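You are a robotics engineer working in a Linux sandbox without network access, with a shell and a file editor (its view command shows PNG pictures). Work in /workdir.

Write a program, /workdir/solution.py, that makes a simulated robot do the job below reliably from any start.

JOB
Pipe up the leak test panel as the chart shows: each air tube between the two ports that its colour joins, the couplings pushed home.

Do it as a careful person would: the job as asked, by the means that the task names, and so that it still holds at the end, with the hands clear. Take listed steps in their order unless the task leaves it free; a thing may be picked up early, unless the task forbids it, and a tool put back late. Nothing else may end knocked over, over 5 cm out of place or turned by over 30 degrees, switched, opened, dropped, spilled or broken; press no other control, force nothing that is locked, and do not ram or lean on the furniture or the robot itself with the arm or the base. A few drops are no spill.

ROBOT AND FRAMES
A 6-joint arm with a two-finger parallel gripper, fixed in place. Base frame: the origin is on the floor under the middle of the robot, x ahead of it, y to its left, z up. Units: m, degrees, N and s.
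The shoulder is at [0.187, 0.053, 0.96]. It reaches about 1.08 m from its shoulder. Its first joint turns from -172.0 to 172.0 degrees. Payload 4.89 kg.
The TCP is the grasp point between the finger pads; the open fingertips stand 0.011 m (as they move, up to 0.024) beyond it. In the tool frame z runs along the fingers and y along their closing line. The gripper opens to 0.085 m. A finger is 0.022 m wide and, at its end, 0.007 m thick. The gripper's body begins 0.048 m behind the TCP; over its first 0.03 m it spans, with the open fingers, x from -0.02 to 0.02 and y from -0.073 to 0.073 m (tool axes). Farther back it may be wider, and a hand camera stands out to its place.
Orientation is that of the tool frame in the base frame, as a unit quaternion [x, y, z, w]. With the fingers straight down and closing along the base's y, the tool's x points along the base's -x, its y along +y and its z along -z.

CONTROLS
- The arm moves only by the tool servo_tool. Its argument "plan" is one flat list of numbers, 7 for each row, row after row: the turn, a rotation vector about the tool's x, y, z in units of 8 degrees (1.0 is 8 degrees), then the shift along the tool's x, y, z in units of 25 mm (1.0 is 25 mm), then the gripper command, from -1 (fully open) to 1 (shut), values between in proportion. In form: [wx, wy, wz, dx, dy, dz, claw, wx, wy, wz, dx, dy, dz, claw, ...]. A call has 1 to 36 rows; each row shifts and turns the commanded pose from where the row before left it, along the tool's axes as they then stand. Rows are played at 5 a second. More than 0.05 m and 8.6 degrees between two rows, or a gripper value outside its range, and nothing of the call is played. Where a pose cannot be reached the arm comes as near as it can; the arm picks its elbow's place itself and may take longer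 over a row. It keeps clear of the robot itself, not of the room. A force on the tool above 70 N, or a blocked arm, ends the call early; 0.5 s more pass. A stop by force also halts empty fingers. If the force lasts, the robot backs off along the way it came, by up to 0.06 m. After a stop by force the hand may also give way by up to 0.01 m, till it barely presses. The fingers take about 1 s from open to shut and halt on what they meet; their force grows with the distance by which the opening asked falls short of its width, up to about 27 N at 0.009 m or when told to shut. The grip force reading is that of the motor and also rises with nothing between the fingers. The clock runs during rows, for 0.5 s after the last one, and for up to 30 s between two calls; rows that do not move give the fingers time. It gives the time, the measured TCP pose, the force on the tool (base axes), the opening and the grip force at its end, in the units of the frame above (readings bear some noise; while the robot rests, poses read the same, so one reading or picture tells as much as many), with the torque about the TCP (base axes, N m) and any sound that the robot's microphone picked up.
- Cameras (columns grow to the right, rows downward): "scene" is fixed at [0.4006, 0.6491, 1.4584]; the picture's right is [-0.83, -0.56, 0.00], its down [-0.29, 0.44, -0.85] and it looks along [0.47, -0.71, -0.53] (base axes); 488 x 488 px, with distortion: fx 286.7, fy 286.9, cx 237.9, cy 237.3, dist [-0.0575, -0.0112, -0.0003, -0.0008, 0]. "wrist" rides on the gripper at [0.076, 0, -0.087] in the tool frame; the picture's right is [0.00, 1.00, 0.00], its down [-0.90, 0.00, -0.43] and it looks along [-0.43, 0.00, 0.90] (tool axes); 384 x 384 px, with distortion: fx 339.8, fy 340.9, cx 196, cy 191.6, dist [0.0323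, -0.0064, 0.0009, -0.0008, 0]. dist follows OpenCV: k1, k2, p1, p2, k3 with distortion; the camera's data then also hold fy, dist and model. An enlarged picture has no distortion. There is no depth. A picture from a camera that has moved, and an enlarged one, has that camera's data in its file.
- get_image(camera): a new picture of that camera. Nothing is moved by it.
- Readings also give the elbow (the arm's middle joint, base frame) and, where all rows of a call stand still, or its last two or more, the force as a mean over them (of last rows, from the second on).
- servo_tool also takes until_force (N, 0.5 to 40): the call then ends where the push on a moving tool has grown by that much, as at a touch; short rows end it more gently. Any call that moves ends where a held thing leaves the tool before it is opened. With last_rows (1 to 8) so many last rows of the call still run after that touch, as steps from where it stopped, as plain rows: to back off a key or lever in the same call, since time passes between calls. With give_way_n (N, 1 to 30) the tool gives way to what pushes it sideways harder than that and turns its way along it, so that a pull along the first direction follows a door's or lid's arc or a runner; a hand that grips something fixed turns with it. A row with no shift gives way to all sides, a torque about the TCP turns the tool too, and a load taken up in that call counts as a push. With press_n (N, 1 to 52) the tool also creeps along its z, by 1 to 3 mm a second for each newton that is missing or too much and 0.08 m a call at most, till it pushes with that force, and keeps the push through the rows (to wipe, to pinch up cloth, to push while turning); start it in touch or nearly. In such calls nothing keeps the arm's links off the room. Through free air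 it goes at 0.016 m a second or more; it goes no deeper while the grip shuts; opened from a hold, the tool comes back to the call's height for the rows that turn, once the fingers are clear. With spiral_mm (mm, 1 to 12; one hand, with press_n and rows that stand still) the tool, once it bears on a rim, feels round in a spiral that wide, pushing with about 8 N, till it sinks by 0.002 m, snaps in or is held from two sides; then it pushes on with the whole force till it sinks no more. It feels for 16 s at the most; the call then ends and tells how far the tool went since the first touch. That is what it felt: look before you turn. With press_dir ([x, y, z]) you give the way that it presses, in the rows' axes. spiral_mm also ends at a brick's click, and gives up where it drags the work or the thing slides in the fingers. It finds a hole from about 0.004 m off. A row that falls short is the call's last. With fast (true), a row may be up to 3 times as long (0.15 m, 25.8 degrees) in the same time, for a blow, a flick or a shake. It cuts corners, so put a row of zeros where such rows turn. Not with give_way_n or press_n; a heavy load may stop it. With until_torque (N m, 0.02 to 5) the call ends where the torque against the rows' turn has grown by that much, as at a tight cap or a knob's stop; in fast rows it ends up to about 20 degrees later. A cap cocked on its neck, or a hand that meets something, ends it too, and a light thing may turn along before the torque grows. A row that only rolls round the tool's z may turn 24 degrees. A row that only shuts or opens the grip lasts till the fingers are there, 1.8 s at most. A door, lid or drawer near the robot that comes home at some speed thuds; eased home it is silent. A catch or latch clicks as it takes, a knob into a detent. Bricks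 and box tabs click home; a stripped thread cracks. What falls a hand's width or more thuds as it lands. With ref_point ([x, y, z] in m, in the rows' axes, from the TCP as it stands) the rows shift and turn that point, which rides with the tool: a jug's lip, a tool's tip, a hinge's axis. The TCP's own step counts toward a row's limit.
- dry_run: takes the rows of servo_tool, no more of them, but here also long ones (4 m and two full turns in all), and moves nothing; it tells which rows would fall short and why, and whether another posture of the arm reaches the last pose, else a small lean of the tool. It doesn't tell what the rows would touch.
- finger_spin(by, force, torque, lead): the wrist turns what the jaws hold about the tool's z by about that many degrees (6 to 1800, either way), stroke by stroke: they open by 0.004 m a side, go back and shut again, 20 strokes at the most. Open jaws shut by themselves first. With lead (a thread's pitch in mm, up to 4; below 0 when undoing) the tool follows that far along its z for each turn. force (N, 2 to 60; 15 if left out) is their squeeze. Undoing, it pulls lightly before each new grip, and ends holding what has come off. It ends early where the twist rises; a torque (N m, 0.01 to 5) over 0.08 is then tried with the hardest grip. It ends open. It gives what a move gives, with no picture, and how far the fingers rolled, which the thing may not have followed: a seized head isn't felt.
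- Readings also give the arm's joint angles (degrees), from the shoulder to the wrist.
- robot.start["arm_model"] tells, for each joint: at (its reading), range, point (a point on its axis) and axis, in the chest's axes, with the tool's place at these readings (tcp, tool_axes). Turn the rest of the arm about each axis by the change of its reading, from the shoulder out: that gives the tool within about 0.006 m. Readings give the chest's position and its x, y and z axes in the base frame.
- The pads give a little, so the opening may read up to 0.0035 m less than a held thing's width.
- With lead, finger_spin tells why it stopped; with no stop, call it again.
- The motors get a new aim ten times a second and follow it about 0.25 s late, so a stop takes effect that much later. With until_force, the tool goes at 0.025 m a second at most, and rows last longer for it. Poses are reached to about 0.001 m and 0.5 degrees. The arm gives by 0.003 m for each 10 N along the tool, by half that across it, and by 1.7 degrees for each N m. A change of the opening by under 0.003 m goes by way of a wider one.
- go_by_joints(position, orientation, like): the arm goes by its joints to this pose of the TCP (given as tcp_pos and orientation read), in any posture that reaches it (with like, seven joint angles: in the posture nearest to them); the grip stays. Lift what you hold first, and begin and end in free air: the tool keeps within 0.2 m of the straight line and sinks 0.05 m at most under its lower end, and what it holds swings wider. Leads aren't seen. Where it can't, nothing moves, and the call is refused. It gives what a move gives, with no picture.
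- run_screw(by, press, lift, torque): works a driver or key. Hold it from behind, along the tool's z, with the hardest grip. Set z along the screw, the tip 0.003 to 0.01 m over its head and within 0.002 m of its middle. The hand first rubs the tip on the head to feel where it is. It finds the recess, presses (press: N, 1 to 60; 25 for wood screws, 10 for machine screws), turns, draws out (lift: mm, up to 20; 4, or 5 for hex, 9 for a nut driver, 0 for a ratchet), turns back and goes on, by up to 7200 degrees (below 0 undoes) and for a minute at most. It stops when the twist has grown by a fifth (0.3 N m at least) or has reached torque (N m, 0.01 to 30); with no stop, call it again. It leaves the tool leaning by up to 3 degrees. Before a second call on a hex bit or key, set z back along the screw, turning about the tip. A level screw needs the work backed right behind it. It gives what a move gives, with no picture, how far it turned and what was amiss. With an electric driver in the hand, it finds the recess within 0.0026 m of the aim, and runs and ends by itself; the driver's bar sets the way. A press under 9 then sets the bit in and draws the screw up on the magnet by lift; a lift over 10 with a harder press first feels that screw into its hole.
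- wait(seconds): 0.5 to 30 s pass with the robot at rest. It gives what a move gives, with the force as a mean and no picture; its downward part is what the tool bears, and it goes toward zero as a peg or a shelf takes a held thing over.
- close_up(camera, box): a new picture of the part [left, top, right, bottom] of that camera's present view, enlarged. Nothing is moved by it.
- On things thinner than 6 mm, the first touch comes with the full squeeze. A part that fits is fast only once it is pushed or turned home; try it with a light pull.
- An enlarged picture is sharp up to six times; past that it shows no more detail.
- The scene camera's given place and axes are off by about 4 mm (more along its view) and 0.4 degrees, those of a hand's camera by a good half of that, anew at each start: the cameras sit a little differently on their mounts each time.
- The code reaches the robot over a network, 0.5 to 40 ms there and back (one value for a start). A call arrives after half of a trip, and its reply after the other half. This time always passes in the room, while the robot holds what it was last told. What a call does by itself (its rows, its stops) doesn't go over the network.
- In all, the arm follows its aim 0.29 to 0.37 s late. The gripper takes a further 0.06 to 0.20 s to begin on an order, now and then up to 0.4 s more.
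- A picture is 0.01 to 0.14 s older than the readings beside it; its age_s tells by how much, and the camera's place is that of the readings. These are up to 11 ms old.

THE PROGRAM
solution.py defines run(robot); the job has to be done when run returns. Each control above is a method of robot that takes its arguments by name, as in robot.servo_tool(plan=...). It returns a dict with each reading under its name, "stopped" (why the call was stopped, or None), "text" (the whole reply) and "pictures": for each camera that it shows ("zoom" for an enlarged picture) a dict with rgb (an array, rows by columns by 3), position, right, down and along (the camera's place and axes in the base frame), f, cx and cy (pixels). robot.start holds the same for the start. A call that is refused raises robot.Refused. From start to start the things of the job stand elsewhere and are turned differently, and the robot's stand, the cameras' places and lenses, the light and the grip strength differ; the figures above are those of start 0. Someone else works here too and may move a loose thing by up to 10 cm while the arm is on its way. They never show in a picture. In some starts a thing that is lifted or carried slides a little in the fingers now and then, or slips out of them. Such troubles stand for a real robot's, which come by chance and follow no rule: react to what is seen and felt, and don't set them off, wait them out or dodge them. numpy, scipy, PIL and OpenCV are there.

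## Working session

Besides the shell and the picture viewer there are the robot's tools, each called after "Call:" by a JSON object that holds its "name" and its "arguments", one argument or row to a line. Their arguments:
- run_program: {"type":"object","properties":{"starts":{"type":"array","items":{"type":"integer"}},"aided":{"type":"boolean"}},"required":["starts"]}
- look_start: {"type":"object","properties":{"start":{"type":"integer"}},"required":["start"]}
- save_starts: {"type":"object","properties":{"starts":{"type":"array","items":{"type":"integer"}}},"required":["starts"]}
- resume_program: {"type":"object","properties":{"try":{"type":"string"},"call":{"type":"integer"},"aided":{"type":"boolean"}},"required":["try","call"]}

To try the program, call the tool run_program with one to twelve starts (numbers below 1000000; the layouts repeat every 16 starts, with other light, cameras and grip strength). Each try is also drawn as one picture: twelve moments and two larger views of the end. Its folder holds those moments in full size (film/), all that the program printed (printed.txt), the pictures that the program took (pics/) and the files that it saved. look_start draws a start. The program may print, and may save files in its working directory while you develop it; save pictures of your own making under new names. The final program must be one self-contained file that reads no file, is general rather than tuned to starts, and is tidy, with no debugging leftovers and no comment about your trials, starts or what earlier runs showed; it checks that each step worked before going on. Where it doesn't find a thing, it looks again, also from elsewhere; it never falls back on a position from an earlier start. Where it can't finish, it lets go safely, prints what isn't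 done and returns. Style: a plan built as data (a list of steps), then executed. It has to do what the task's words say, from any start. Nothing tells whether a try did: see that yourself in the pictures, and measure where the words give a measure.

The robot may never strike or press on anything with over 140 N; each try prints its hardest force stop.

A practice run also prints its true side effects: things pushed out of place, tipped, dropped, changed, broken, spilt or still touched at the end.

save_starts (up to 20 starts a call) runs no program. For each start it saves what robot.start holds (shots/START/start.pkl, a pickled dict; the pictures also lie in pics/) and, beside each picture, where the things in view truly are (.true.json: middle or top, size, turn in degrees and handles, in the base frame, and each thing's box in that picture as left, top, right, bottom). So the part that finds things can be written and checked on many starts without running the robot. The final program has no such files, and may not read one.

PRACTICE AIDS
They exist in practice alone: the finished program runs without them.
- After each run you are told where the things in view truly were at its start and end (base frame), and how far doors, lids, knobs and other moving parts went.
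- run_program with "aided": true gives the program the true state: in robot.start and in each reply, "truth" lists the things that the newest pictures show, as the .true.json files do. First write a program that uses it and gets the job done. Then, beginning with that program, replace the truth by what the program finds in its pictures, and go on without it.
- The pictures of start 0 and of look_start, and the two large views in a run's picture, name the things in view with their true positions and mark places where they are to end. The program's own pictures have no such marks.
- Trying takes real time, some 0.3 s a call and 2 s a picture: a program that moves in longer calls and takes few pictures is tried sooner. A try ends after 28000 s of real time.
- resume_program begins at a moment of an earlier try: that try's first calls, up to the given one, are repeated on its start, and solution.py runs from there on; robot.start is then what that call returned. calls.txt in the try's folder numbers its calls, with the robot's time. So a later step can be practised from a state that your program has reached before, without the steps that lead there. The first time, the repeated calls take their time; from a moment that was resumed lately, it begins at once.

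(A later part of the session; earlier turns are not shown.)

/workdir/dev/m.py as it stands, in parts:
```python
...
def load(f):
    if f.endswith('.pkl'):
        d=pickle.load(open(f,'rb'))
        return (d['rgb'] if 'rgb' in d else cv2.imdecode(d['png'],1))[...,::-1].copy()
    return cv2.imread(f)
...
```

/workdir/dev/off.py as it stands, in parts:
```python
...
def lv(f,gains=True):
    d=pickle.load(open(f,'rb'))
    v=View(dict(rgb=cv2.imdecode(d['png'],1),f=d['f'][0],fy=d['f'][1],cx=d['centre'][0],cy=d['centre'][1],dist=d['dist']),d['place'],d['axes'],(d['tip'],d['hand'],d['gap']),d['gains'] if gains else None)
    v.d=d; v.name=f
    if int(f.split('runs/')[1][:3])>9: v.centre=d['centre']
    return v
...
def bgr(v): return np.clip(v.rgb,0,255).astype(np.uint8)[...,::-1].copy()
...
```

```bash
cd /workdir; ls runs/010_start14 | head -20; cut -c1-260 runs/010_start14/log.txt | head -30
```

```text
calls.txt
film
film.png
log.txt
pics
printed.txt
solution.py
v001_spot_panel.pkl
v002_spot_panel.pkl
v003_survey_panel.pkl
v004_survey_panel.pkl
v005_survey_panel.pkl
v006_survey_panel.pkl
v007_survey_panel.pkl
v008_survey_panel.pkl
v009_survey_panel.pkl
v010_survey_panel.pkl
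v011_survey_panel.pkl
v012_survey_panel.pkl
v013_survey_panel.pkl
row 0.32 51 [0.9249, -0.1294, 0.7412] -0.02 [1.2232, 1.0328, 0.4242, 0.5563, -1.6686, -1.0539]
  !short 50 out of reach, approached as far as the arm can: row 14 (row 14: joint 3 at its end (1 is at the shoulder); short by 0.023 m and 3.0 degrees)
loose [('red', -62, 352, 7, 5, -1, 0), ('red', -57, 307, 7, 5, -1, 0), ('ora', -186, -298, 7, -29, -1, 0), ('ora', -219, -337, 7, -27, -1, 0), ('yel', -63, 67, 7, 13, -1, 0), ('yel', -50, 22, 7, 16, -1, 0), ('gre', -100, -133, 7, -7, -1, 0), ('gre', -94, -87, 
STEP orange -0.326 t 88.3 pic 28 call 82
seen [-218.9 -336.6    7.1] -28 -1.3 [0.9 0.9 1.  2. ]  [(0.0, 0.026)]
hover 0.0 [0. 0. 0.]
loose [('red', -62, 352, 7, 5, -1, 0), ('red', -57, 307, 7, 5, -1, 0), ('ora', -186, -298, 7, -29, -1, 0), ('ora', -219, -337, 7, -27, -1, 0), ('yel', -63, 67, 7, 13, -1, 0), ('yel', -51, 22, 7, 16, -1, 0), ('gre', -100, -133, 7, -7, -2, 0), ('gre', -94, -87, 
STEP orange -0.162 t 125.9 pic 37 call 110
seen [-186.8 -299.7   11.1] -20 -19.5 [0.8 0.8 0.8 2. ]  [(0.0, 0.026)]
hover 0.0 [0. 0. 0.]
loose [('red', -62, 352, 7, 5, -1, 0), ('red', -57, 307, 7, 5, -1, 0), ('ora', -186, -298, 7, -29, -1, 0), ('ora', -219, -337, 7, -27, -1, 0), ('yel', -63, 67, 7, 13, -1, 0), ('yel', -51, 22, 7, 16, -1, 0), ('gre', -100, -133, 7, -7, -1, 0), ('gre', -94, -87, 
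STEP purple -0.264 t 159.6 pic 46 call 138
seen [-173.5 -202.8    7.3] 22 -3.6 [0.9 0.9 1.  2. ]  [(0.0, 0.026)]
hover 0.0 [0. 0. 0.]
loose [('red', -62, 352, 7, 5, -1, 0), ('red', -57, 307, 7, 5, -1, 0), ('ora', -186, -298, 7, -29, -1, 0), ('ora', -219, -337, 7, -27, -1, 0), ('yel', -63, 67, 7, 13, -1, 0), ('yel', -51, 22, 7, 16, -1, 0), ('gre', -94, -87, 7, -7, -1, 0), ('gre', -100, -132, 
STEP orange -0.326 t 193.1 pic 55 call 166
seen [-218.9 -336.9    7. ] -27 -0.9 [0.9 0.9 1.  2. ]  [(0.0, 0.026)]
hover 0.0 [0. 0. 0.]
loose [('red', -62, 352, 7, 5, -1, 0), ('red', -57, 307, 7, 5, -1, 0), ('ora', -186, -298, 7, -29, -2, 0), ('ora', -219, -337, 7, -27, -2, 0), ('yel', -63, 67, 7, 13, -1, 0), ('yel', -51, 22, 7, 16, -1, 0), ('gre', -94, -87, 7, -7, -1, 0), ('gre', -100, -133, 
STEP blue 0.162 t 227.3 pic 64 call 194
loose [('red', -62, 352, 7, 5, -1, 0), ('red', -57, 307, 7, 5, -1, 0), ('ora', -186, -298, 7, -29, -2, 0), ('ora', -219, -337, 7, -27, -2, 0), ('yel', -63, 67, 7, 13, -1, 0), ('yel', -50, 22, 7, 16, -2, 0), ('gre', -100, -133, 7, -7, -2, 0), ('gre', -94, -87, 
STEP purple -0.264 t 260.3 pic 72 call 219
seen [-173.5 -202.7    7.4] 22 -2.5 [0.9 0.9 1.  2. ]  [(0.0, 0.026)]
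hover 0.0 [0. 0. 0.]
loose [('red', -62, 352, 7, 5, -1, 0), ('red', -57, 307, 7, 5, -1, 0), ('ora', -186, -298, 8, -28, -2, 0), ('ora', -219, -337, 8, -27, -2, 0), ('yel', -63, 67, 7, 13, -1, 0), ('yel', -50, 22, 7, 16, -1, 0), ('gre', -94, -87, 7, -7, -1, 0), ('gre', -100, -133, 
STEP orange -0.162 t 293.0 pic 81 call 247
seen [-185.9 -297.9    6.9] -29 -0.3 [0.9 0.9 1.  2. ]  [(0.0, 0.026)]
hover 0.0 [0. 0. 0.]
loose [('red', -62, 352, 7, 5, -1, 0), ('red', -57, 307, 7, 5, -1, 0), ('ora', -186, -298, 7, -29, -2, 0), ('ora', -219, -337, 7, -27, -1, 0), ('yel', -63, 67, 7, 13, -1, 0), ('yel', -50, 21, 7, 16, -2, 0), ('gre', -100, -133, 7, -7, -1, 0), ('gre', -94, -87, 
STEP blue 0.326 t 327.0 pic 90 call 275
```

```bash
cd /workdir; grep -v '^loose' runs/010_start1/log.txt | cut -c1-200 | head -130
```

```text
row 0.32 53 [0.8248, -0.0308, 0.742] -0.01 [-1.6602, 0.6722, -1.0664, -1.8573, -0.2319, 2.2218]
STEP purple -0.202 t 90.6 pic 29 call 85
seen [-109.7 -201.     6.9] 19 -1.0 [0.9 1.  0.9 3. ]  [(0.0, 0.026)]
hover 0.92 [ 0.1  0.1 -0. ]
down [-0.3  0.3  0.5] [ 0.7 -0.6 -0.2] False
gap 0.0138 37.7 [-0.2  0.5  0.4]
carry [ 0.2  0.7 -0.8] None 0.0138
hold 0.4 [ 0.4 -0.2 -0.2] 0.1 -0.7 tip [ 0.4 -0.2 -0.5] 
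push [-0.4  0.3 -0.2] [-1.5 -0.7 -1.3] snap True
pull [-0.4  0.4 -0.2] [-0.4  0.4  1.2] None True
STEP purple -0.264 t 147.3 pic 39 call 127
seen [ -61.1 -265.1    6.8] -23 -0.7 [1.  1.  0.9 3. ]  [(0.0, 0.026)]
hover 0.92 [-0.1 -0.1 -0.2]
down [ 0.3  1.  -0.8] [ 0.2 -0.2  0.4] False
gap 0.0137 37.5 [-0.1 -0.1  0.3]
carry [-0.7 -0.  -0.3] None 0.0137
hold 0.49 [ 0.6 -0.5 -0. ] 0.2 -1.0 tip [ 0.6 -0.4 -0.5] 
push [-0.5  0.5  0.1] [-1.1  0.6 -0.5] snap True
pull [-0.5  0.5 -0.2] [-0.   0.5 -0.2] None True
STEP blue 0.162 t 207.9 pic 50 call 172
seen [-88.8 190.8   6.7] -32 -0.3 [1.  1.  0.9 3. ] TRUE [-0.2 -0.6  1.7] 90 [(np.float64(0.1), 0.026)]
hover 0.92 [-0.2  0.1 -0.3]
down [-0.3  0.7 -0.9] [-0.5  0.6 -0.3] False
gap 0.0139 37.9 [-0.2 -0.  -0.3]
carry [ 0.1 -0.3 -0.4] None 0.0139
hold 0.62 [ 0.1 -0.5 -0.2] -0.1 -1.2 tip [ 0.1 -0.5 -0.8] TRUE [ 0.3 -0.3  1.4] 91
push [-0.1  0.4 -0.7] [-2.2  1.2 -0.6] snap True
pull [-0.1  0.5 -0.5] [-0.3  0.8  0. ] None True
STEP blue 0.326 t 271.5 pic 61 call 219
seen [-47.9 234.8   7. ] 14 -0.6 [1.  1.  0.9 3. ] TRUE [-0.9 -0.2  1.9] 90 [(0.0, 0.026)]
hover 0.92 [ 0.1 -0.1 -0.1]
down [-0.9 -0.6 -0.8] [-0.6  1.   0.1] False
gap 0.0137 37.6 [-1.  -0.9  0.1]
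carry [-1.  -0.3 -0.3] None 0.0137
hold 0.67 [ 0.5 -0.3 -0.2] 0.1 -1.0 tip [ 0.5 -0.3 -0.7] TRUE [ 0.  -0.3  1.5] 90
push [-0.2  0.8 -1. ] [-2.   0.3  0.7] snap True
pull [-0.2  0.7 -0.7] [ 0.6 -0.1  0.2] None True
STEP black 0.286 t 333.3 pic 72 call 266
seen [-102.    33.7    7.2] 12 -0.2 [0.9 0.9 0.9 3. ] TRUE [-1.  -0.5  2.2] 90 [(0.0, 0.026)]
hover 0.92 [ 0.1  0.1 -0. ]
down [ 0.  -0.1 -0.7] [ 0.7 -0.3  0.3] False
gap 0.0141 38.4 [ 0.7  0.7 -0.2]
carry [ 0.1 -0.2 -0.9] None 0.0141
hold 0.88 [ 2.5 -0.3 -2.2] 0.5 -0.4 tip [ 2.5 -0.  -2.4] TRUE [ 1.7 -0.6  0.2] 90
push [ 1.8  0.5 -1. ] [-1.4  0.9 -3.3] snap True
pull [ 1.7  0.4 -0.6] [ 0.  -0.5 -2.7] None True
STEP black 0.224 t 403.5 pic 85 call 318
seen [-104.1   45.5    8. ] -68 -5.0 [0.9 0.9 0.8 3. ] TRUE [ 0.1 -0.1  2.4] 88 [(np.float64(2.3), 0.02)]
hover 0.93 [-0.2 -0.1 -0. ]
down [0.2 0.5 0.5] [-0.3 -1.2 -0.1] False
gap 0.0138 38.1 [-0.2 -0.4  0.6]
carry [ 0.  -0.3  0.5] None 0.0138
hold 0.88 [ 2.4 -0.5 -2.2] -1.0 2.3 tip [ 2.4 -0.9 -1.1] TRUE [ 1.9 -0.   0.5] 93
push [-10.3  -0.2  -0.7] [-2.4 -0.  -0.3] None True
pull [-14.3   0.1   0.6] [-0.1 -0.3 -0.2] None False
STEP black 0.224 t 470.0 pic 97 call 367
seen [-32.7 214.5   7.2] -11 -0.3 [1.  1.  0.8 3. ] TRUE [-0.4 -0.6  2.1] 90 [(0.7, 0.02)]
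hover 0.91 [ 0.  -0.  -0.1]
down [0.5 0.2 0.5] [-0.4  0.2  1. ] False
gap 0.0135 37.3 [-0.6 -0.5  0.4]
carry [ 0.4 -0.4  0.7] None 0.0135
hold 0.88 [ 1.4 -0.2 -1.6] -0.4 -1.4 tip [ 1.4 -0.4 -2.2] TRUE [1.4 0.1 0.3] 90
push [ 1.1  0.4 -1.1] [-3.7  1.4  0.1] snap True
pull [ 1.1  0.4 -1.4] [-0.7 -0.  -0.6] None True
STEP yellow -0.122 t 528.5 pic 107 call 409
seen [-74.8  84.5   7.4] -2 -0.8 [1.  1.  0.9 3. ] TRUE [-0.5 -0.5  2.3] 90 [(0.0, 0.026)]
hover 0.92 [-0.2 -0.1 -0.2]
down [-0.  -0.4 -0.8] [-0.3 -0.2  0.4] False
gap 0.0139 37.9 [-0.1  0.6 -0.1]
carry [-0.6 -0.2 -0.6] None 0.0139
hold 0.71 [ 0.1 -0.3 -0.6] 0.1 -0.9 tip [ 0.1 -0.3 -1. ] TRUE [-0.9 -0.1  1.1] 91
push [-0.6  0.4 -0.1] [-2.4  0.8  0.4] snap True
pull [-0.6  0.3 -0.1] [-0.2  0.7 -0.3] None True
STEP yellow 0.042 t 594.9 pic 119 call 460
seen [-82.8  91.8   7.1] 61 -1.5 [1.  1.  0.9 3. ] TRUE [-0.2 -0.2  2. ] 90 [(np.float64(1.7), 0.02)]
hover 0.92 [ 0.   0.1 -0. ]
down [ 0.6 -0.2 -0.2] [ 0.1 -0.9  0.2] False
gap 0.0137 37.5 [0.6 0.1 0.4]
carry [-0.   0.4 -0.2] None 0.0137
hold 0.74 [ 0.4 -0.5 -0.3] -0.1 -0.7 tip [ 0.4 -0.5 -0.6] TRUE [-0.5 -0.5  2.2] 91
push [-0.3  0.4  0.1] [-3.5  2.3 -1.2] snap True
pull [-0.3  0.4  0.2] [-0.8 -0.9 -3.2] None True
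STEP green 0.082 t 655.9 pic 130 call 507
seen [-178.9  -74.1    6.8] 28 -0.8 [1.  1.  0.9 3. ] TRUE [-0.3  0.4  1.7] 90 [(np.float64(0.9), 0.026)]
hover 0.92 [0.2 0.1 0.1]
down [0.2 0.2 0.1] [-0.5 -0.2  0.3] False
gap 0.0141 37.6 [-0.2  0.3  0. ]
carry [-0.   0.5  0.3] None 0.0141
hold 0.5 [ 0.9 -0.3 -0.3] -0.1 -0.7 tip [ 0.9 -0.4 -0.6] TRUE [-0.1 -0.   0.9] 91
push [0.4 0.2 0.1] [-2.4  1.9 -2.3] snap True
pull [0.3 0.3 0.3] [-0.4  1.1 -0.5] None True
STEP green -0.06 t 724.1 pic 142 call 559
seen [-142.2 -106.7    7.4] -65 -1.8 [0.9 1.  0.9 3. ] TRUE [-0.1 -0.9  2.2] 90 [(np.float64(3.8), 0.02)]
hover 0.93 [-0.3  0.  -0.2]
down [ 0.8  0.8 -2.2] [ 0.1 -1.   0.6] False
gap 0.0141 37.7 [-0.   0.1 -0.4]
carry [-0.6 -0.7 -0.1] None 0.0141
hold 0.44 [-0.1 -0.3 -0.7] -0.2 0.4 tip [-0.1 -0.4 -0.5] TRUE [-0.1 -0.1  1.3] 92
push [-0.3  0.6 -0.2] [-2.  -0.1 -1.1] snap True
pull [-0.3  0.6 -0.2] [0.1 1.1 0.6] None True
STEP red -0.02 t 786.7 pic 153 call 606
seen [-134.6  261.3    7. ] 20 -0.8 [1.  1.  0.9 3. ] TRUE [-0.8 -0.1  1.9] 90 [(np.float64(7.8), 0.02)]
hover 0.92 [-0.  -0.  -0.1]
down [ 0.   0.6 -0.7] [ 0.4 -0.3  0.1] False
gap 0.014 37.7 [-0.4  0.5  0.3]
carry [-0.2  0.6 -0.3] None 0.014
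hold 0.68 [ 0.7 -0.7  0.6] -0.6 2.8 tip [ 0.6 -0.9  2. ] TRUE [-0.8 -1.   2.6] 96
push [-0.4  0.6  0.8] [-0.8  0.4 -0.7] snap True
pull [-0.4  0.6  0.7] [-0.4 -0.7 -0.2] None True
STEP red 0.122 t 856.7 pic 166 call 661
seen [-123.4  218.2    7.9] 56 -3.6 [0.9 0.9 0.9 3. ] TRUE [-0.7  0.6  1.4] 87 [(np.float64(6.1), 0.02)]
hover 0.92 [ 0.2 -0.1 -0.1]
down [-0.5 -0.  -0.5] [ 0.  -0.9  0.1] False
gap 0.0142 38.2 [0.3 0.4 1. ]
carry [0.2 0.  0.1] None 0.0142
hold 0.67 [ 0.3 -0.2 -0.8] -0.2 0.6 tip [ 0.3 -0.3 -0.5] TRUE [ 1.  -0.2  1.1] 91
push [ 1.2  0.6 -1.1] [-0.7 -0.1 -0.9] snap True
pull [ 1.2  0.6 -1. ] [-0.4  0.1 -0.3] None True
STEP orange -0.162 t 915.7 pic 177 call 706
seen [ -72.7 -341.4    7. ] 29 -0.6 [0.9 1.  0.9 3. ] TRUE [-0.4  0.2  1.9] 90 [(0.0, 0.026)]
hover 0.92 [ 0.1  0.  -0.1]
down [ 0.3 -0.1 -0.9] [ 0.2 -0.2 -0.5] False
gap 0.0143 38.0 [ 0.  -0.1  0. ]
carry [-0.2 -0.4 -0.4] None 0.0143
hold 0.74 [ 0.4 -0.3 -0. ] 0.1 -1.0 tip [ 0.4 -0.3 -0.5] TRUE [-0.9 -0.4  1.4] 91
push [-0.5  0.4 -0.7] [-0.3  0.3  3.4] snap True
pull [-0.6  0.4 -0.7] [0.2 0.2 1.7] None True
STEP orange -0.326 t 983.9 pic 189 call 757
seen [ -54.9 -355.5    7.1] -48 -1.4 [1.  1.  0.9 3. ] TRUE [-0.5 -0.7  1.9] 90 [(0.0, 0.026)]
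hover 0.93 [-0.3 -0.  -0.2]
```

```bash
cd /workdir/dev; ls ../runs/010_start14 | sed -n 30,50p; cat m.py; cat > t5.py <<'E'
from off import *
ims=[]
for f in sorted(glob.glob('../runs/010_start14/v0[23]*'))[8:14]+sorted(glob.glob('../runs/010_start1/v03[0-5]*')):
    v=lv(f); print(f, v.rgb.shape, v.d['tip'], v.gains); ims.append(cv2.resize(bgr(v),(300,300)))
cv2.imwrite('../view/m.png',np.vstack([np.hstack(ims[:6]),np.hstack(ims[6:])]))
E
python3 t5.py
```

```text
v023_overview.pkl
v024_overview.pkl
v025_overview.pkl
v026_overview.pkl
v027_overview.pkl
v028_overview.pkl
v029_inspect.pkl
v030_inspect.pkl
v031_inspect.pkl
v032_pick.pkl
v033_overview.pkl
v034_overview.pkl
v035_overview.pkl
v036_overview.pkl
v037_overview.pkl
v038_inspect.pkl
v039_inspect.pkl
v040_inspect.pkl
v041_pick.pkl
v042_overview.pkl
v043_overview.pkl
import sys,cv2,numpy as np,pickle,os
def load(f):
    if f.endswith('.pkl'):
        d=pickle.load(open(f,'rb'))
        return (d['rgb'] if 'rgb' in d else cv2.imdecode(d['png'],1))[...,::-1].copy()
    return cv2.imread(f)
def mont(ims,n,out='/workdir/view/m.png',sc=1):
    h=max(i.shape[0] for i in ims); w=max(i.shape[1] for i in ims)
    ims=[cv2.copyMakeBorder(i,0,h-i.shape[0],0,w-i.shape[1],0) for i in ims]
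    while len(ims)%n: ims.append(ims[0]*0)
    m=np.vstack([np.hstack(ims[i:i+n]) for i in range(0,len(ims),n)])
    if sc!=1: m=cv2.resize(m,None,fx=sc,fy=sc,interpolation=cv2.INTER_CUBIC if sc>1 else cv2.INTER_AREA)
    cv2.imwrite(out,m)
if __name__=='__main__':
    n=int(sys.argv[1]); sc=float(sys.argv[2]); ims=[]
    for f in sys.argv[3:]:
        im=load(f); cv2.putText(im,os.path.basename(f)[:-4],(3,16),0,0.6,(255,0,255),2); ims.append(im)
    mont(ims,n,sc=sc)
../runs/010_start14/v028_overview.pkl (384, 384, 3) [-0.1757  0.5837  0.2254] [1.0079 1.0059 0.9878]
../runs/010_start14/v029_inspect.pkl (384, 384, 3) [-0.2666 -0.2177  0.1119] [1.0111 1.0061 0.984 ]
../runs/010_start14/v030_inspect.pkl (384, 384, 3) [-0.2388 -0.2534  0.1305] [1.0111 1.0061 0.984 ]
../runs/010_start14/v031_inspect.pkl (384, 384, 3) [-0.2661 -0.2878  0.1115] [1.0111 1.0061 0.984 ]
../runs/010_start14/v032_pick.pkl (384, 384, 3) [-0.2174 -0.2527  0.0833] [1.0111 1.0061 0.984 ]
../runs/010_start14/v033_overview.pkl (384, 384, 3) [-0.1738 -0.0165  0.2267] [1.0111 1.0061 0.984 ]
../runs/010_start1/v030_inspect.pkl (384, 384, 3) [-0.1521 -0.166   0.1134] [0.9978 1.0078 0.9953]
../runs/010_start1/v031_inspect.pkl (384, 384, 3) [-0.1211 -0.1994  0.1254] [0.9978 1.0078 0.9953]
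../runs/010_start1/v032_inspect.pkl (384, 384, 3) [-0.1513 -0.235   0.112 ] [0.9978 1.0078 0.9953]
../runs/010_start1/v033_pick.pkl (384, 384, 3) [-0.1097 -0.2007  0.0754] [0.9978 1.0078 0.9953]
../runs/010_start1/v034_check_hold.pkl (384, 384, 3) [-0.0639 -0.2013  0.0444] [0.9978 1.0078 0.9953]
../runs/010_start1/v035_overview.pkl (384, 384, 3) [-0.216  -0.3992  0.1867] [0.9978 1.0078 0.9953]
```

View /workdir/view/m.png

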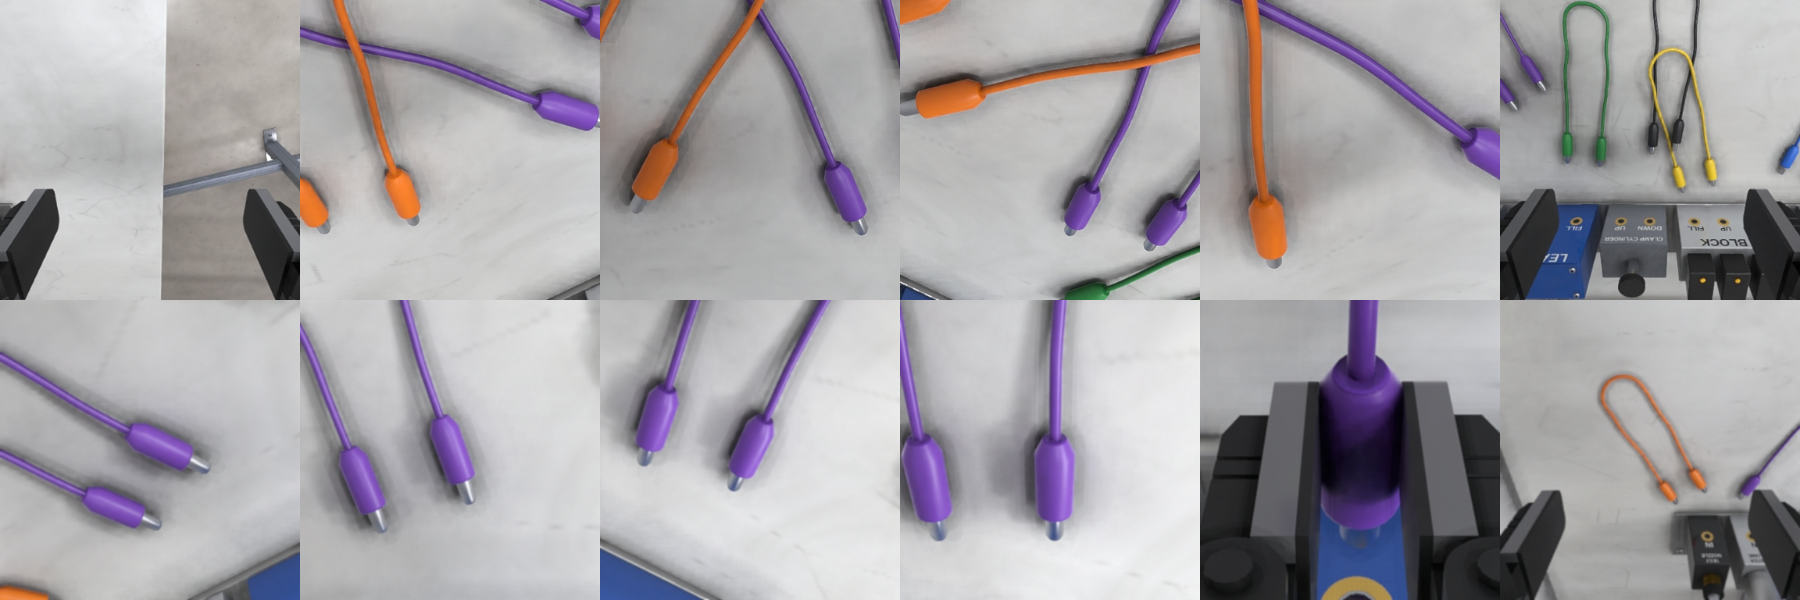

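```bash
cd /workdir; grep -v '^loose' runs/010_start0/log.txt | sed 's/np.float64//g' | awk '/^STEP/{printf "\n"} {printf "%s | ", $0}' | sed -E 's/hover ([0-9.]+) \[[^]]*\]/hov \1/; s/down (\[[^]]*\]) \[[^]]*\]/dn \1/; s/gap ([0-9.]+) [^|]*/gap \1/; s/carry \[[^]]*\] None/carry/; s/pull[^|]*\|//; s/ +/ /g' | cut -c1-420
```

```text
row 0.37 55 [0.7749, -0.0795, 0.7416] 0.01 [-0.3925, -0.3121, 0.6237, -2.5262, -5.259, 1.1264] | 
STEP orange -0.326 t 89.4 pic 29 call 85 | seen [ -69.7 -323.7 7.2] 0 -0.4 [1. 1. 0.9 3. ] TRUE [-0.3 0.8 1.7] 90 [((0.1), 0.026)] | hov 0.92 | dn [ 0.1 -0.7 -0.4] False | gap 0.0139| carry 0.0139 | hold 0.69 [ 0.2 0.5 -0.3] -0.0 -0.9 tip [ 0.2 0.5 -0.7] TRUE [-0. 0.5 1.5] 91 | push [ 0.5 -0.6 0.2] [-1.8 -0.1 -0.4] snap True | 
STEP orange -0.162 t 147.6 pic 39 call 130 | seen [ -54.1 -266.2 7.2] 14 -0.6 [1. 1. 0.9 3. ] [(0.0, 0.026)] | hov 0.92 | dn [-0.1 0.2 -0.8] False | gap 0.0136| carry 0.0136 | hold 0.67 [ 0. 0.3 -0.6] -0.2 -1.3 tip [ 0. 0.2 -1.2] | push [-0.8 -0.5 -1. ] [-1.3 -0.1 -0.2] snap True | 
STEP purple -0.264 t 210.9 pic 51 call 178 | seen [ -69.6 -120. 6.8] -2 -0.5 [1. 1. 0.9 3. ] [((0.2), 0.026)] | hov 0.92 | dn [ 0.3 0. -0.4] False | gap 0.0143| carry 0.0143 | hold 0.49 [ 0.5 0.5 -0.2] 0.3 -0.6 tip [ 0.5 0.6 -0.5] TRUE [ 0.1 -0.2 0.7] 91 | push [ 0.3 -0.4 0.1] [-1.1 0.5 -0.7] snap True | 
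STEP purple -0.202 t 275.9 pic 63 call 226 | seen [-60.2 -72.2 7.7] 28 -0.6 [1. 1. 0.9 3. ] TRUE [-0.3 0.5 2.2] 90 [((4.1), 0.026)] | hov 0.92 | dn [-0.3 0.3 -0.3] False | gap 0.0139| carry 0.0139 | hold 0.42 [-0.2 0.6 -0.9] 0.5 -0.8 tip [-0.2 0.8 -1.3] TRUE [0.2 0.4 1.3] 91 | push [ 0. -0.4 0.2] [-0.9 -0.3 0.6] snap True | 
STEP yellow -0.122 t 336.3 pic 74 call 272 | seen [-77.7 86. 7.2] 29 -0.8 [1. 1. 0.9 3. ] TRUE [0.2 0.7 1.7] 90 [(0.0, 0.026)] | hov 0.92 | dn [-0.1 0.4 -0.3] False | gap 0.0139| carry 0.0139 | hold 0.71 [ 0.2 0.2 -0.5] 0.2 -0.7 tip [ 0.2 0.4 -0.8] TRUE [-0.2 0.2 0.9] 91 | push [ 0.3 -0.2 -0. ] [-0.6 -0.5 -0.1] snap True | 
STEP yellow 0.042 t 401.5 pic 86 call 321 | seen [-109.3 102.6 7.3] 67 -2.0 [1. 1. 0.9 3. ] TRUE [0. 0. 1.7] 90 [((3.3), 0.026)] | hov 0.92 | dn [-0.4 -0.7 0.7] False | gap 0.0141| carry 0.0141 | hold 0.65 [-0.6 0.4 -1. ] 0.3 1.7 tip [-0.6 0.6 -0.2] TRUE [0. 0.7 1.3] 93 | push [ 0.3 -0.3 -0. ] [-0.9 -0.6 0.1] snap True | 
STEP blue 0.326 t 461.4 pic 97 call 367 | seen [-87.7 250.4 7.4] 22 -0.8 [1. 1. 0.9 3. ] TRUE [-0.6 0.6 1.9] 90 [(0.0, 0.026)] | hov 0.92 | dn [-0.5 0.7 -0.9] False | gap 0.0142| carry 0.0142 | hold 0.62 [-0.4 0.4 -0.4] 0.5 -1.1 tip [-0.5 0.7 -0.9] TRUE [-0.2 0.9 1.7] 91 | push [-0.3 -0.4 -0.2] [-1.5 -1. -0.1] snap True | 
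STEP blue 0.162 t 520.0 pic 108 call 412 | seen [-65.6 212.1 7.6] -30 -0.9 [1. 1. 0.9 3. ] TRUE [-0.4 0.3 2.1] 90 [(0.0, 0.026)] | hov 0.92 | dn [ 0.3 0.1 -0.4] False | gap 0.0139| carry 0.0139 | hold 0.64 [-0.2 0.1 -0.1] -0.0 -1.8 tip [-0.2 0.1 -1. ] TRUE [-0.7 0.5 1.6] 91 | push [-1.1 -0.5 -0.4] [-1.3 0.7 -1. ] snap True | 
STEP black 0.286 t 581.5 pic 119 call 459 | seen [-49.6 -15.6 7.5] 20 -0.5 [1. 0.9 0.9 3. ] TRUE [-0.2 1.3 2. ] 90 [(0.0, 0.026)] | hov 0.92 | dn [ 0.5 -0.1 -0.4] False | gap 0.0139| carry 0.0139 | hold 0.9 [ 2.6 0.4 -2.4] -0.3 0.1 tip [ 2.6 0.2 -2.4] TRUE [ 2.2 0.3 -0.7] 90 | push [ 2.6 -0.4 -0.9] [-13. -2.7 -0.6] snap False | 
STEP red -0.02 t 653.2 pic 132 call 512 | seen [-149.7 320.8 7.4] -20 -0.5 [1. 1. 0.9 3. ] TRUE [-1.1 0.8 2. ] 90 [(0.0, 0.026)] | hov 0.92 | dn [ 0.2 0.2 -0.5] False | gap 0.014| carry 0.014 | hold 0.67 [ 0. 0.6 -0.3] 0.3 -1.8 tip [ 0. 0.7 -1.1] TRUE [-0.7 0.2 1.4] 90 | push [-0.7 -0.3 0.1] [-0.4 0.2 0.7] snap True | 
STEP red 0.122 t 725.8 pic 145 call 564 | seen [-169.7 217. 6.7] 98 -1.4 [1. 1. 0.9 3. ] TRUE [ 0.8 -0.3 1.2] 90 [((11.0), 0.02)] | hov 0.9 | dn [-0.5 0.2 -0.3] False | gap 0.0141| carry 0.0141 | hold 0.62 [-0.2 0.4 -0.4] 0.2 0.6 tip [-0.2 0.5 -0.1] TRUE [0.5 0.5 0.4] 92 | push [ 0.5 -0.3 -0.4] [-1.6 -0.3 -1.2] snap True | 
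STEP black 0.224 t 786.6 pic 156 call 609 | seen [-70.2 6.2 12.8] -102 -19.6 [0.9 0.9 0.9 3. ] TRUE [-1.3 -0.7 1.9] 71 [] | 
STEP black 0.224 t 814.5 pic 164 call 633 | seen [-70.2 6.1 13. ] -102 -19.9 [0.9 0.9 0.9 3. ] TRUE [-1.3 -0.7 2.1] 71 [] | 
STEP green 0.082 t 842.0 pic 172 call 657 | seen [-135.2 -167.7 7.1] 58 -0.8 [0.9 0.9 0.9 3. ] TRUE [0.3 0. 1.6] 89 [((27.1), 0.02)] | hov 0.85 | dn [ 1.2 -0.1 11.9] True | gap 0.0| 
STEP black 0.224 t 885.4 pic 182 call 695 | seen [-70.2 6. 13. ] -102 -19.6 [0.9 0.9 0.9 3. ] TRUE [-1.2 -0.7 2.1] 71 [] | 
STEP green 0.082 t 910.5 pic 190 call 719 | seen [-135.3 -168.6 7.1] 59 -0.0 [0.9 0.9 0.9 3. ] TRUE [0.4 0.2 1.7] 90 [((26.5), 0.02)] | hov 0.85 | dn [ 0.3 -0.6 12.4] True | gap 0.0| 
STEP black 0.224 t 953.7 pic 200 call 756 | seen [-70. 6. 12.8] -102 -20.1 [0.9 0.9 0.9 3. ] TRUE [-1.2 -0.5 1.9] 71 [] | 
STEP green -0.06 t 979.0 pic 208 call 780 | seen [-135. -168.3 7.3] 59 -1.5 [0.9 0.9 0.9 3. ] TRUE [0.8 0.2 1.8] 89 [((26.0), 0.02)] | hov 0.86 | dn [ 0.8 -0.9 12. ] True | gap 0.0002| 
STEP green 0.082 t 1023.5 pic 218 call 817 | seen [-135.4 -168.1 6.7] 59 -0.1 [0.9 0.9 0.9 3. ] TRUE [0.8 0.6 1.3] 90 [((26.1), 0.02)] | hov 0.85 | dn [ 1.1 -0.4 12.4] True | gap 0.0001| 
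STEP black 0.224 t 1067.2 pic 228 call 855 | seen [-70. 6.1 12.7] -102 -19.9 [0.9 0.9 0.9 3. ] TRUE [-1.2 -0.5 1.7] 71 [] | 
```

```bash
cd /workdir; grep -v '^loose' runs/010_start5/log.txt | sed 's/np.float64//g' | awk '/^STEP/{printf "\n"} {printf "%s | ", $0}' | sed -E 's/hover ([0-9.]+) \[[^]]*\]/hov \1/; s/down (\[[^]]*\]) \[[^]]*\]/dn \1/; s/gap ([0-9.]+) [^|]*/gap \1/; s/carry \[[^]]*\] None/carry/; s/pull[^|]*\|//; s/ +/ /g' | cut -c1-420
```

```text
row 0.23 51 [0.7754, -0.0291, 0.7413] -0.02 [1.9673, -0.2416, -1.9858, -1.2551, 3.1193, -0.1159] | 
STEP orange -0.326 t 88.9 pic 29 call 85 | seen [-125.2 -320.9 7. ] -29 -0.8 [1. 1. 0.9 3. ] [(0.0, 0.026)] | hov 0.92 | dn [-0.2 -0.6 -0.5] False | gap 0.0139| carry 0.0139 | hold 0.53 [0.6 0.9 0. ] -0.0 -0.9 tip [ 0.6 0.9 -0.4] | push [-0.5 -0.9 0.3] [-2.5 -1.3 -1.6] snap True | 
STEP orange -0.162 t 149.6 pic 39 call 127 | seen [ -67.3 -256.9 6.7] 27 -0.4 [1. 1. 0.9 3. ] [(0.0, 0.026)] | hov 0.92 | dn [-0.2 0.8 -0.4] False | gap 0.0137| carry 0.0137 | hold 0.58 [-0.3 1.2 -0.3] 0.2 -1.1 tip [-0.3 1.3 -0.8] | push [-0.4 -0.9 -0.8] [-1.6 -1.1 -0.4] snap True | 
STEP purple -0.264 t 212.4 pic 51 call 176 | seen [-216.7 -218.5 6.5] -30 -0.6 [0.9 1. 0.9 3. ] [(0.0, 0.026)] | hov 0.92 | dn [0.3 0. 0.4] False | gap 0.0143| carry 0.0143 | hold 0.44 [0.8 1. 0.2] 0.0 -1.2 tip [ 0.8 1. -0.3] | push [-0.8 -0.6 -0.4] [-3.8 -1.8 -0.4] snap True | 
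STEP purple -0.202 t 275.0 pic 62 call 222 | seen [-126.2 -167.2 6.6] 58 0.1 [1. 1. 0.9 3. ] [((28.6), 0.02)] | hov 0.92 | dn [ 0.4 -0.1 1.8] True | gap 0.0135| carry 0.0135 | hold 0.47 [ 0.3 1.3 -0.3] -0.1 3.7 tip [0.2 1.2 1.5] | push [-12. -0.4 -0.4] [-0.5 -0.4 0. ] None True | 
STEP blue 0.162 t 332.2 pic 73 call 266 | seen [-83.3 180. 6.6] 1 -0.5 [1. 1. 0.9 3. ] TRUE [0.7 1. 0.9] 90 [((2.0), 0.026)] | hov 0.92 | dn [-0.5 0.2 -0.4] False | gap 0.0141| carry 0.0141 | hold 0.51 [0.3 1.1 0.2] 0.2 -1.0 tip [ 0.3 1.2 -0.3] TRUE [0.8 1.3 1. ] 91 | push [ 0.1 -0.8 -0.2] [-3.8 -2.6 1.4] snap True | 
STEP blue 0.326 t 392.2 pic 84 call 310 | seen [-56.2 242.5 7.1] 0 -0.6 [1. 1. 0.9 3. ] TRUE [-0.2 1.4 1.3] 90 [(0.0, 0.026)] | hov 0.92 | dn [-0.5 -0.5 0.3] False | gap 0.0135| carry 0.0135 | hold 0.61 [-0.2 1.2 -0.1] 0.3 -1.2 tip [-0.2 1.3 -0.7] TRUE [0.4 1. 1.2] 91 | push [-0.7 -1.1 -0.1] [-1.5 -0.7 -1.6] snap True | 
STEP black 0.286 t 455.3 pic 95 call 356 | seen [-142. 14.4 6.6] 17 -0.4 [0.9 1. 0.9 3. ] TRUE [0.9 0.9 0.9] 90 [(0.0, 0.026)] | hov 0.9 | dn [-0.3 0.2 -0.5] False | gap 0.0139| carry 0.0139 | hold 0.85 [ 2.7 1.1 -1.7] 0.7 0.3 tip [ 2.7 1.4 -1.6] TRUE [ 3.9 1.3 -1.2] 91 | push [ 2.8 -0.7 -1.3] [-12. -3.4 -1.8] snap False | 
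STEP black 0.224 t 525.8 pic 108 call 408 | seen [-128.4 39.8 6.6] -78 -1.9 [0.9 0.9 0.8 3. ] TRUE [-1.2 0.7 0.7] 90 [((4.7), 0.02)] | hov 0.92 | dn [-0.6 0.1 0.2] False | gap 0.0141| carry 0.0141 | hold 0.9 [ 3.4 1.4 -1. ] -0.1 1.1 tip [ 3.4 1.3 -0.5] TRUE [ 2.6 1.5 -0.4] 91 | push [ 1.6 -0.7 -1.1] [-1.6 -0. -0.3] snap True | 
STEP yellow -0.122 t 596.1 pic 120 call 459 | seen [-65.8 94.8 7. ] 14 -0.8 [1. 1. 0.9 3. ] TRUE [0.3 1.2 1.2] 90 [(0.0, 0.026)] | hov 0.92 | dn [ 0.3 -0.6 0.1] False | gap 0.0141| carry 0.0141 | hold 0.56 [-0. 1.1 -0.3] 0.0 -0.5 tip [-0. 1.1 -0.6] TRUE [0.6 1. 0.4] 91 | push [-0. -0.5 -0.2] [-1.1 -0.2 -1.7] snap True | 
STEP yellow 0.042 t 663.9 pic 132 call 511 | seen [-90.2 94.1 7.3] 64 -1.2 [1. 1. 0.9 3. ] TRUE [0.7 0.3 1.5] 90 [((4.3), 0.02)] | hov 0.92 | dn [-0.1 -0.2 0.2] False | gap 0.0135| carry 0.0135 | hold 0.62 [-0.8 1.3 -0.7] 0.4 1.5 tip [-0.8 1.4 -0. ] TRUE [0.3 1.6 0.7] 94 | push [-0.3 -1. -0.6] [-0.9 -0.6 -0.2] snap True | 
STEP green 0.082 t 723.8 pic 143 call 557 | seen [-159.4 -109.2 7. ] 75 -1.1 [1. 1. 0.9 3. ] TRUE [ 1.1 -0.4 1.2] 90 [((5.5), 0.02)] | hov 0.92 | dn [ 0.2 0.5 -1.6] False | gap 0.0143| carry 0.0143 | hold 0.56 [ 0.3 0.8 -1.2] -0.1 0.2 tip [ 0.3 0.7 -1.1] TRUE [ 1. 1. -0.3] 91 | push [-11.6 0.8 -0.3] [ 0.1 0. -0.8] None True | 
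STEP red -0.02 t 786.9 pic 155 call 605 | seen [-165.5 181.8 7. ] -20 -0.6 [1. 1. 0.9 3. ] TRUE [-0.5 1.4 1.3] 90 [((0.6), 0.026)] | hov 0.92 | dn [-0.7 -0.5 -0.6] False | gap 0.0137| carry 0.0137 | hold 0.47 [ 0.3 1. -0.4] -0.2 -1.4 tip [ 0.2 0.9 -1. ] TRUE [-0.1 0.6 1.1] 90 | push [-0.9 -0.6 -0.2] [-3.1 -0.8 -0.2] snap True | 
STEP red 0.122 t 855.3 pic 167 call 656 | seen [-153.1 238.6 7. ] 73 -2.8 [0.9 0.9 0.8 3. ] TRUE [ 0.8 -0.1 1. ] 89 [((30.5), 0.02)] | hov 0.84 | dn [-0.2 -2.6 4.7] True | gap 0.0038| 
STEP red 0.122 t 904.7 pic 177 call 693 | seen [-152.1 236.7 7.5] 88 -3.7 [0.9 0.9 0.8 3. ] TRUE [ 1. -0.6 1.5] 88 [((34.2), 0.02)] | hov 0.82 | dn [ 0.9 -3.8 7.9] True | gap 0.0004| 
STEP red 0.122 t 956.0 pic 187 call 732 | seen [-147.2 234.3 7.9] 88 -2.0 [0.8 0.9 0.8 3. ] TRUE [ 0.7 -0.5 1. ] 87 [((24.0), 0.02)] | hov 0.83 | dn [ 0.2 -2.9 9.1] True | gap 0.0019| 
STEP red 0.122 t 1005.5 pic 197 call 769 | seen [-141.4 236.9 7.3] 84 -3.8 [0.9 0.9 0.8 3. ] TRUE [ 1.2 -0.7 1.2] 88 [((20.8), 0.02)] | hov 0.85 | dn [-0.2 -3.5 11.4] True | gap 0.0002| 
STEP purple -0.202 t 1054.2 pic 207 call 806 | seen [ -34.9 -191.8 6.7] 16 -0.1 [1. 1. 0.9 3. ] [((6.2), 0.026)] | hov 0.92 | dn [ 0.2 -0.1 -0.8] False | gap 0.0136| carry 0.0136 | hold 0.39 [0.6 1. 0.2] 0.0 -1.6 tip [ 0.6 1. -0.5] | push [-0.3 -0.8 -0. ] [-2. -0.8 0.2] snap True | 
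STEP red 0.122 t 1114.7 pic 217 call 850 | seen [-141.5 233.1 8.2] 85 -6.5 [0.9 0.9 0.8 3. ] TRUE [ 0.4 -0.4 0.8] 85 [((16.5), 0.02)] | hov 0.85 | dn [ 0.4 -0.6 9.9] True | gap 0.0067| 
STEP red 0.122 t 1159.0 pic 227 call 887 | seen [-140.3 231.2 8.1] 88 -6.6 [0.9 0.9 0.8 3. ] TRUE [ 1.5 -0.3 0.9] 84 [((32.1), 0.02)] | hov 0.76 | dn [ 0.5 -1.7 7.4] True | gap 0.0038| 
STEP red 0.122 t 1209.1 pic 237 call 926 | seen [-137.3 232.8 8.2] 90 -7.3 [0.9 0.9 0.8 3. ] TRUE [ 1.1 -0.1 0.8] 84 [((35.3), 0.02)] | hov 0.81 | dn [-0.7 -0.6 1.2] True | gap 0.0027| 
```

```bash
cd /workdir; python3 dev/m.py 5 0.9 runs/010_start0/v15[789]* runs/010_start0/v17[46]* runs/010_start5/v16[89]* runs/010_start5/v17[01]* runs/010_start5/v239*
```

```text
(no output)
```

View /workdir/view/m.png

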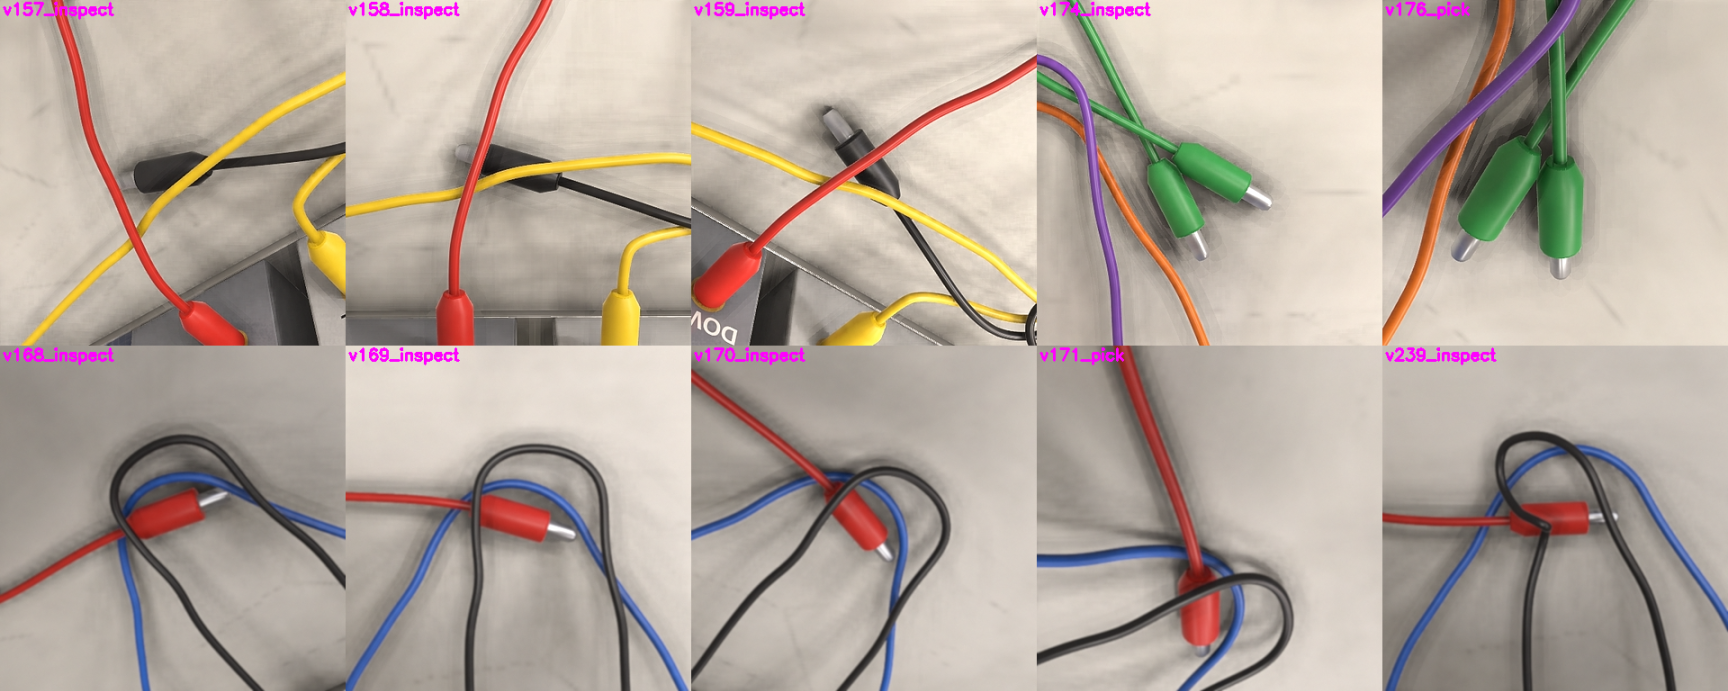

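View /workdir/runs/010_start0/film.png

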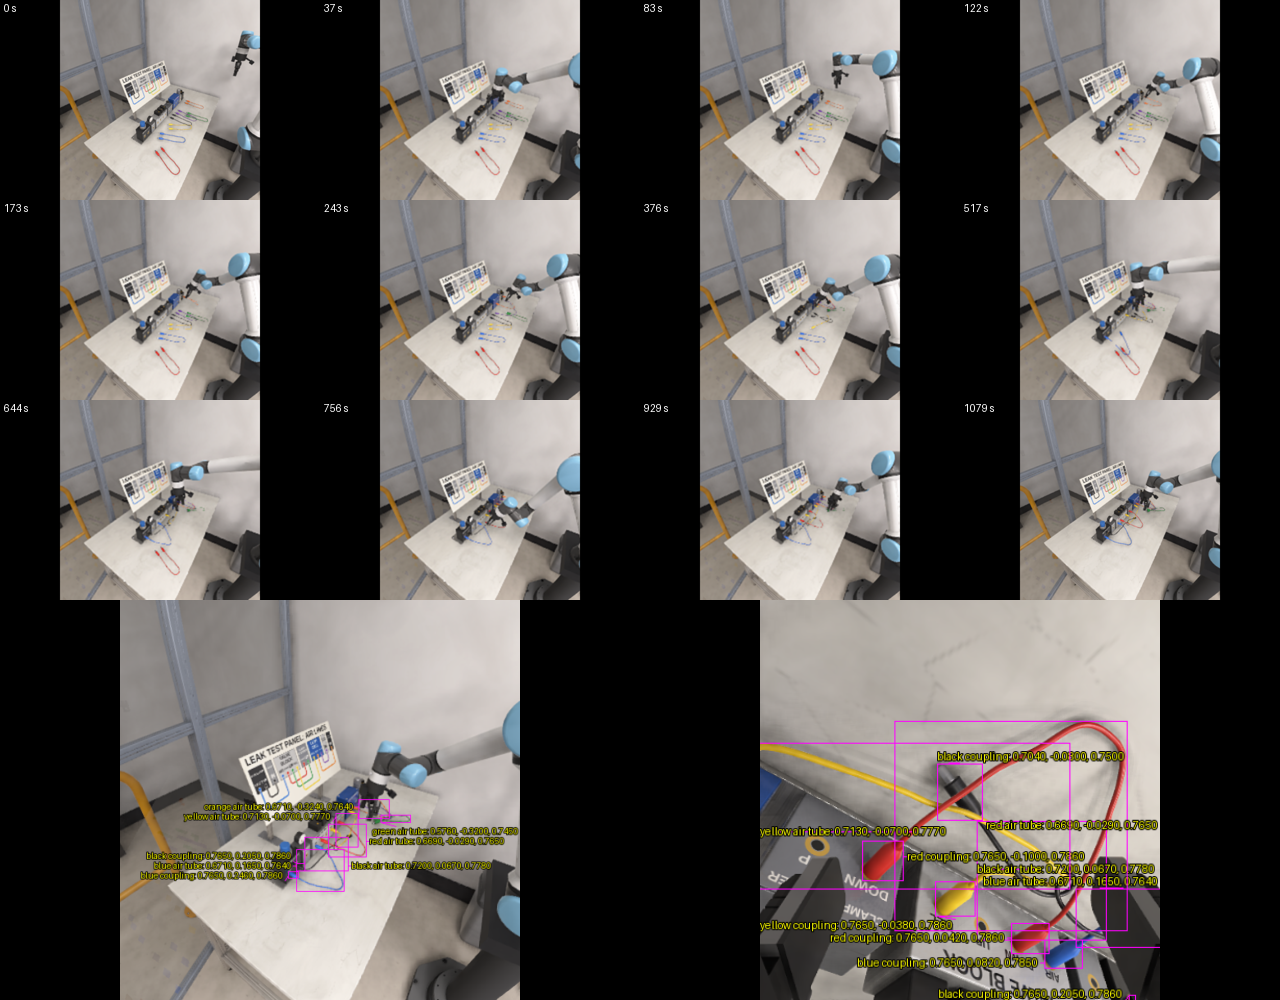

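```bash
cd /workdir; ls -l --time-style=full-iso runs/010_start1/solution.py runs/010_start*/log.txt runs/009*/film.png | cut -c30-; nproc; python3 - <<'E'
import pickle,glob
s=pickle.load(open(sorted(glob.glob('shots/*/start.pkl'))[0],'rb'))
m=s['arm_model']; 
print([ (j['range']) for j in m['joints']] if 'joints' in m else m.keys())
E
sed -n 112,128p runs/010_start1/calls.txt | cut -c1-150; du -sh runs; df -h . | tail -1
```

```text
05 1970-01-01 00:00:00.000000000 +0000 runs/009_start1/film.png
04 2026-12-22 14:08:16.059638937 +0000 runs/010_start0/log.txt
90 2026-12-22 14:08:18.697901583 +0000 runs/010_start1/log.txt
22 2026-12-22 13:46:25.975753081 +0000 runs/010_start1/solution.py
01 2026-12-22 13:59:32.243616843 +0000 runs/010_start14/log.txt
93 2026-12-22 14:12:21.215649277 +0000 runs/010_start5/log.txt
2
dict_keys(['at', 'range', 'point', 'axis', 'slides', 'tcp', 'tool_axes'])
112 132.6 s servo_tool
113 134.8 s servo_tool
114 136.1 s wait
115 136.1 s get_image
116 137.7 s servo_tool
117 139.0 s wait
118 139.0 s get_image
119 140.4 s servo_tool
120 141.8 s wait
121 141.8 s get_image
122 143.2 s servo_tool
123 144.5 s wait
124 144.5 s get_image
125 146.0 s servo_tool
126 147.3 s wait
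127 147.3 s get_image
128 152.8 s servo_tool
589M	runs
/dev/vda        252G  2.0G   80G   3% /
```

```bash
cd /workdir; ls runs/010_start1/*.pkl | tail -12; python3 dev/m.py 4 1.1 runs/010_start1/v00[2-9]*
```

```text
runs/010_start1/v188_overview.pkl
runs/010_start1/v189_overview.pkl
runs/010_start1/v190_inspect.pkl
runs/010_start1/v191_inspect.pkl
runs/010_start1/v192_inspect.pkl
runs/010_start1/v193_pick.pkl
runs/010_start1/v194_check_hold.pkl
runs/010_start1/v195_overview.pkl
runs/010_start1/v196_overview.pkl
runs/010_start1/v197_overview.pkl
runs/010_start1/v198_overview.pkl
runs/010_start1/v199_overview.pkl
```

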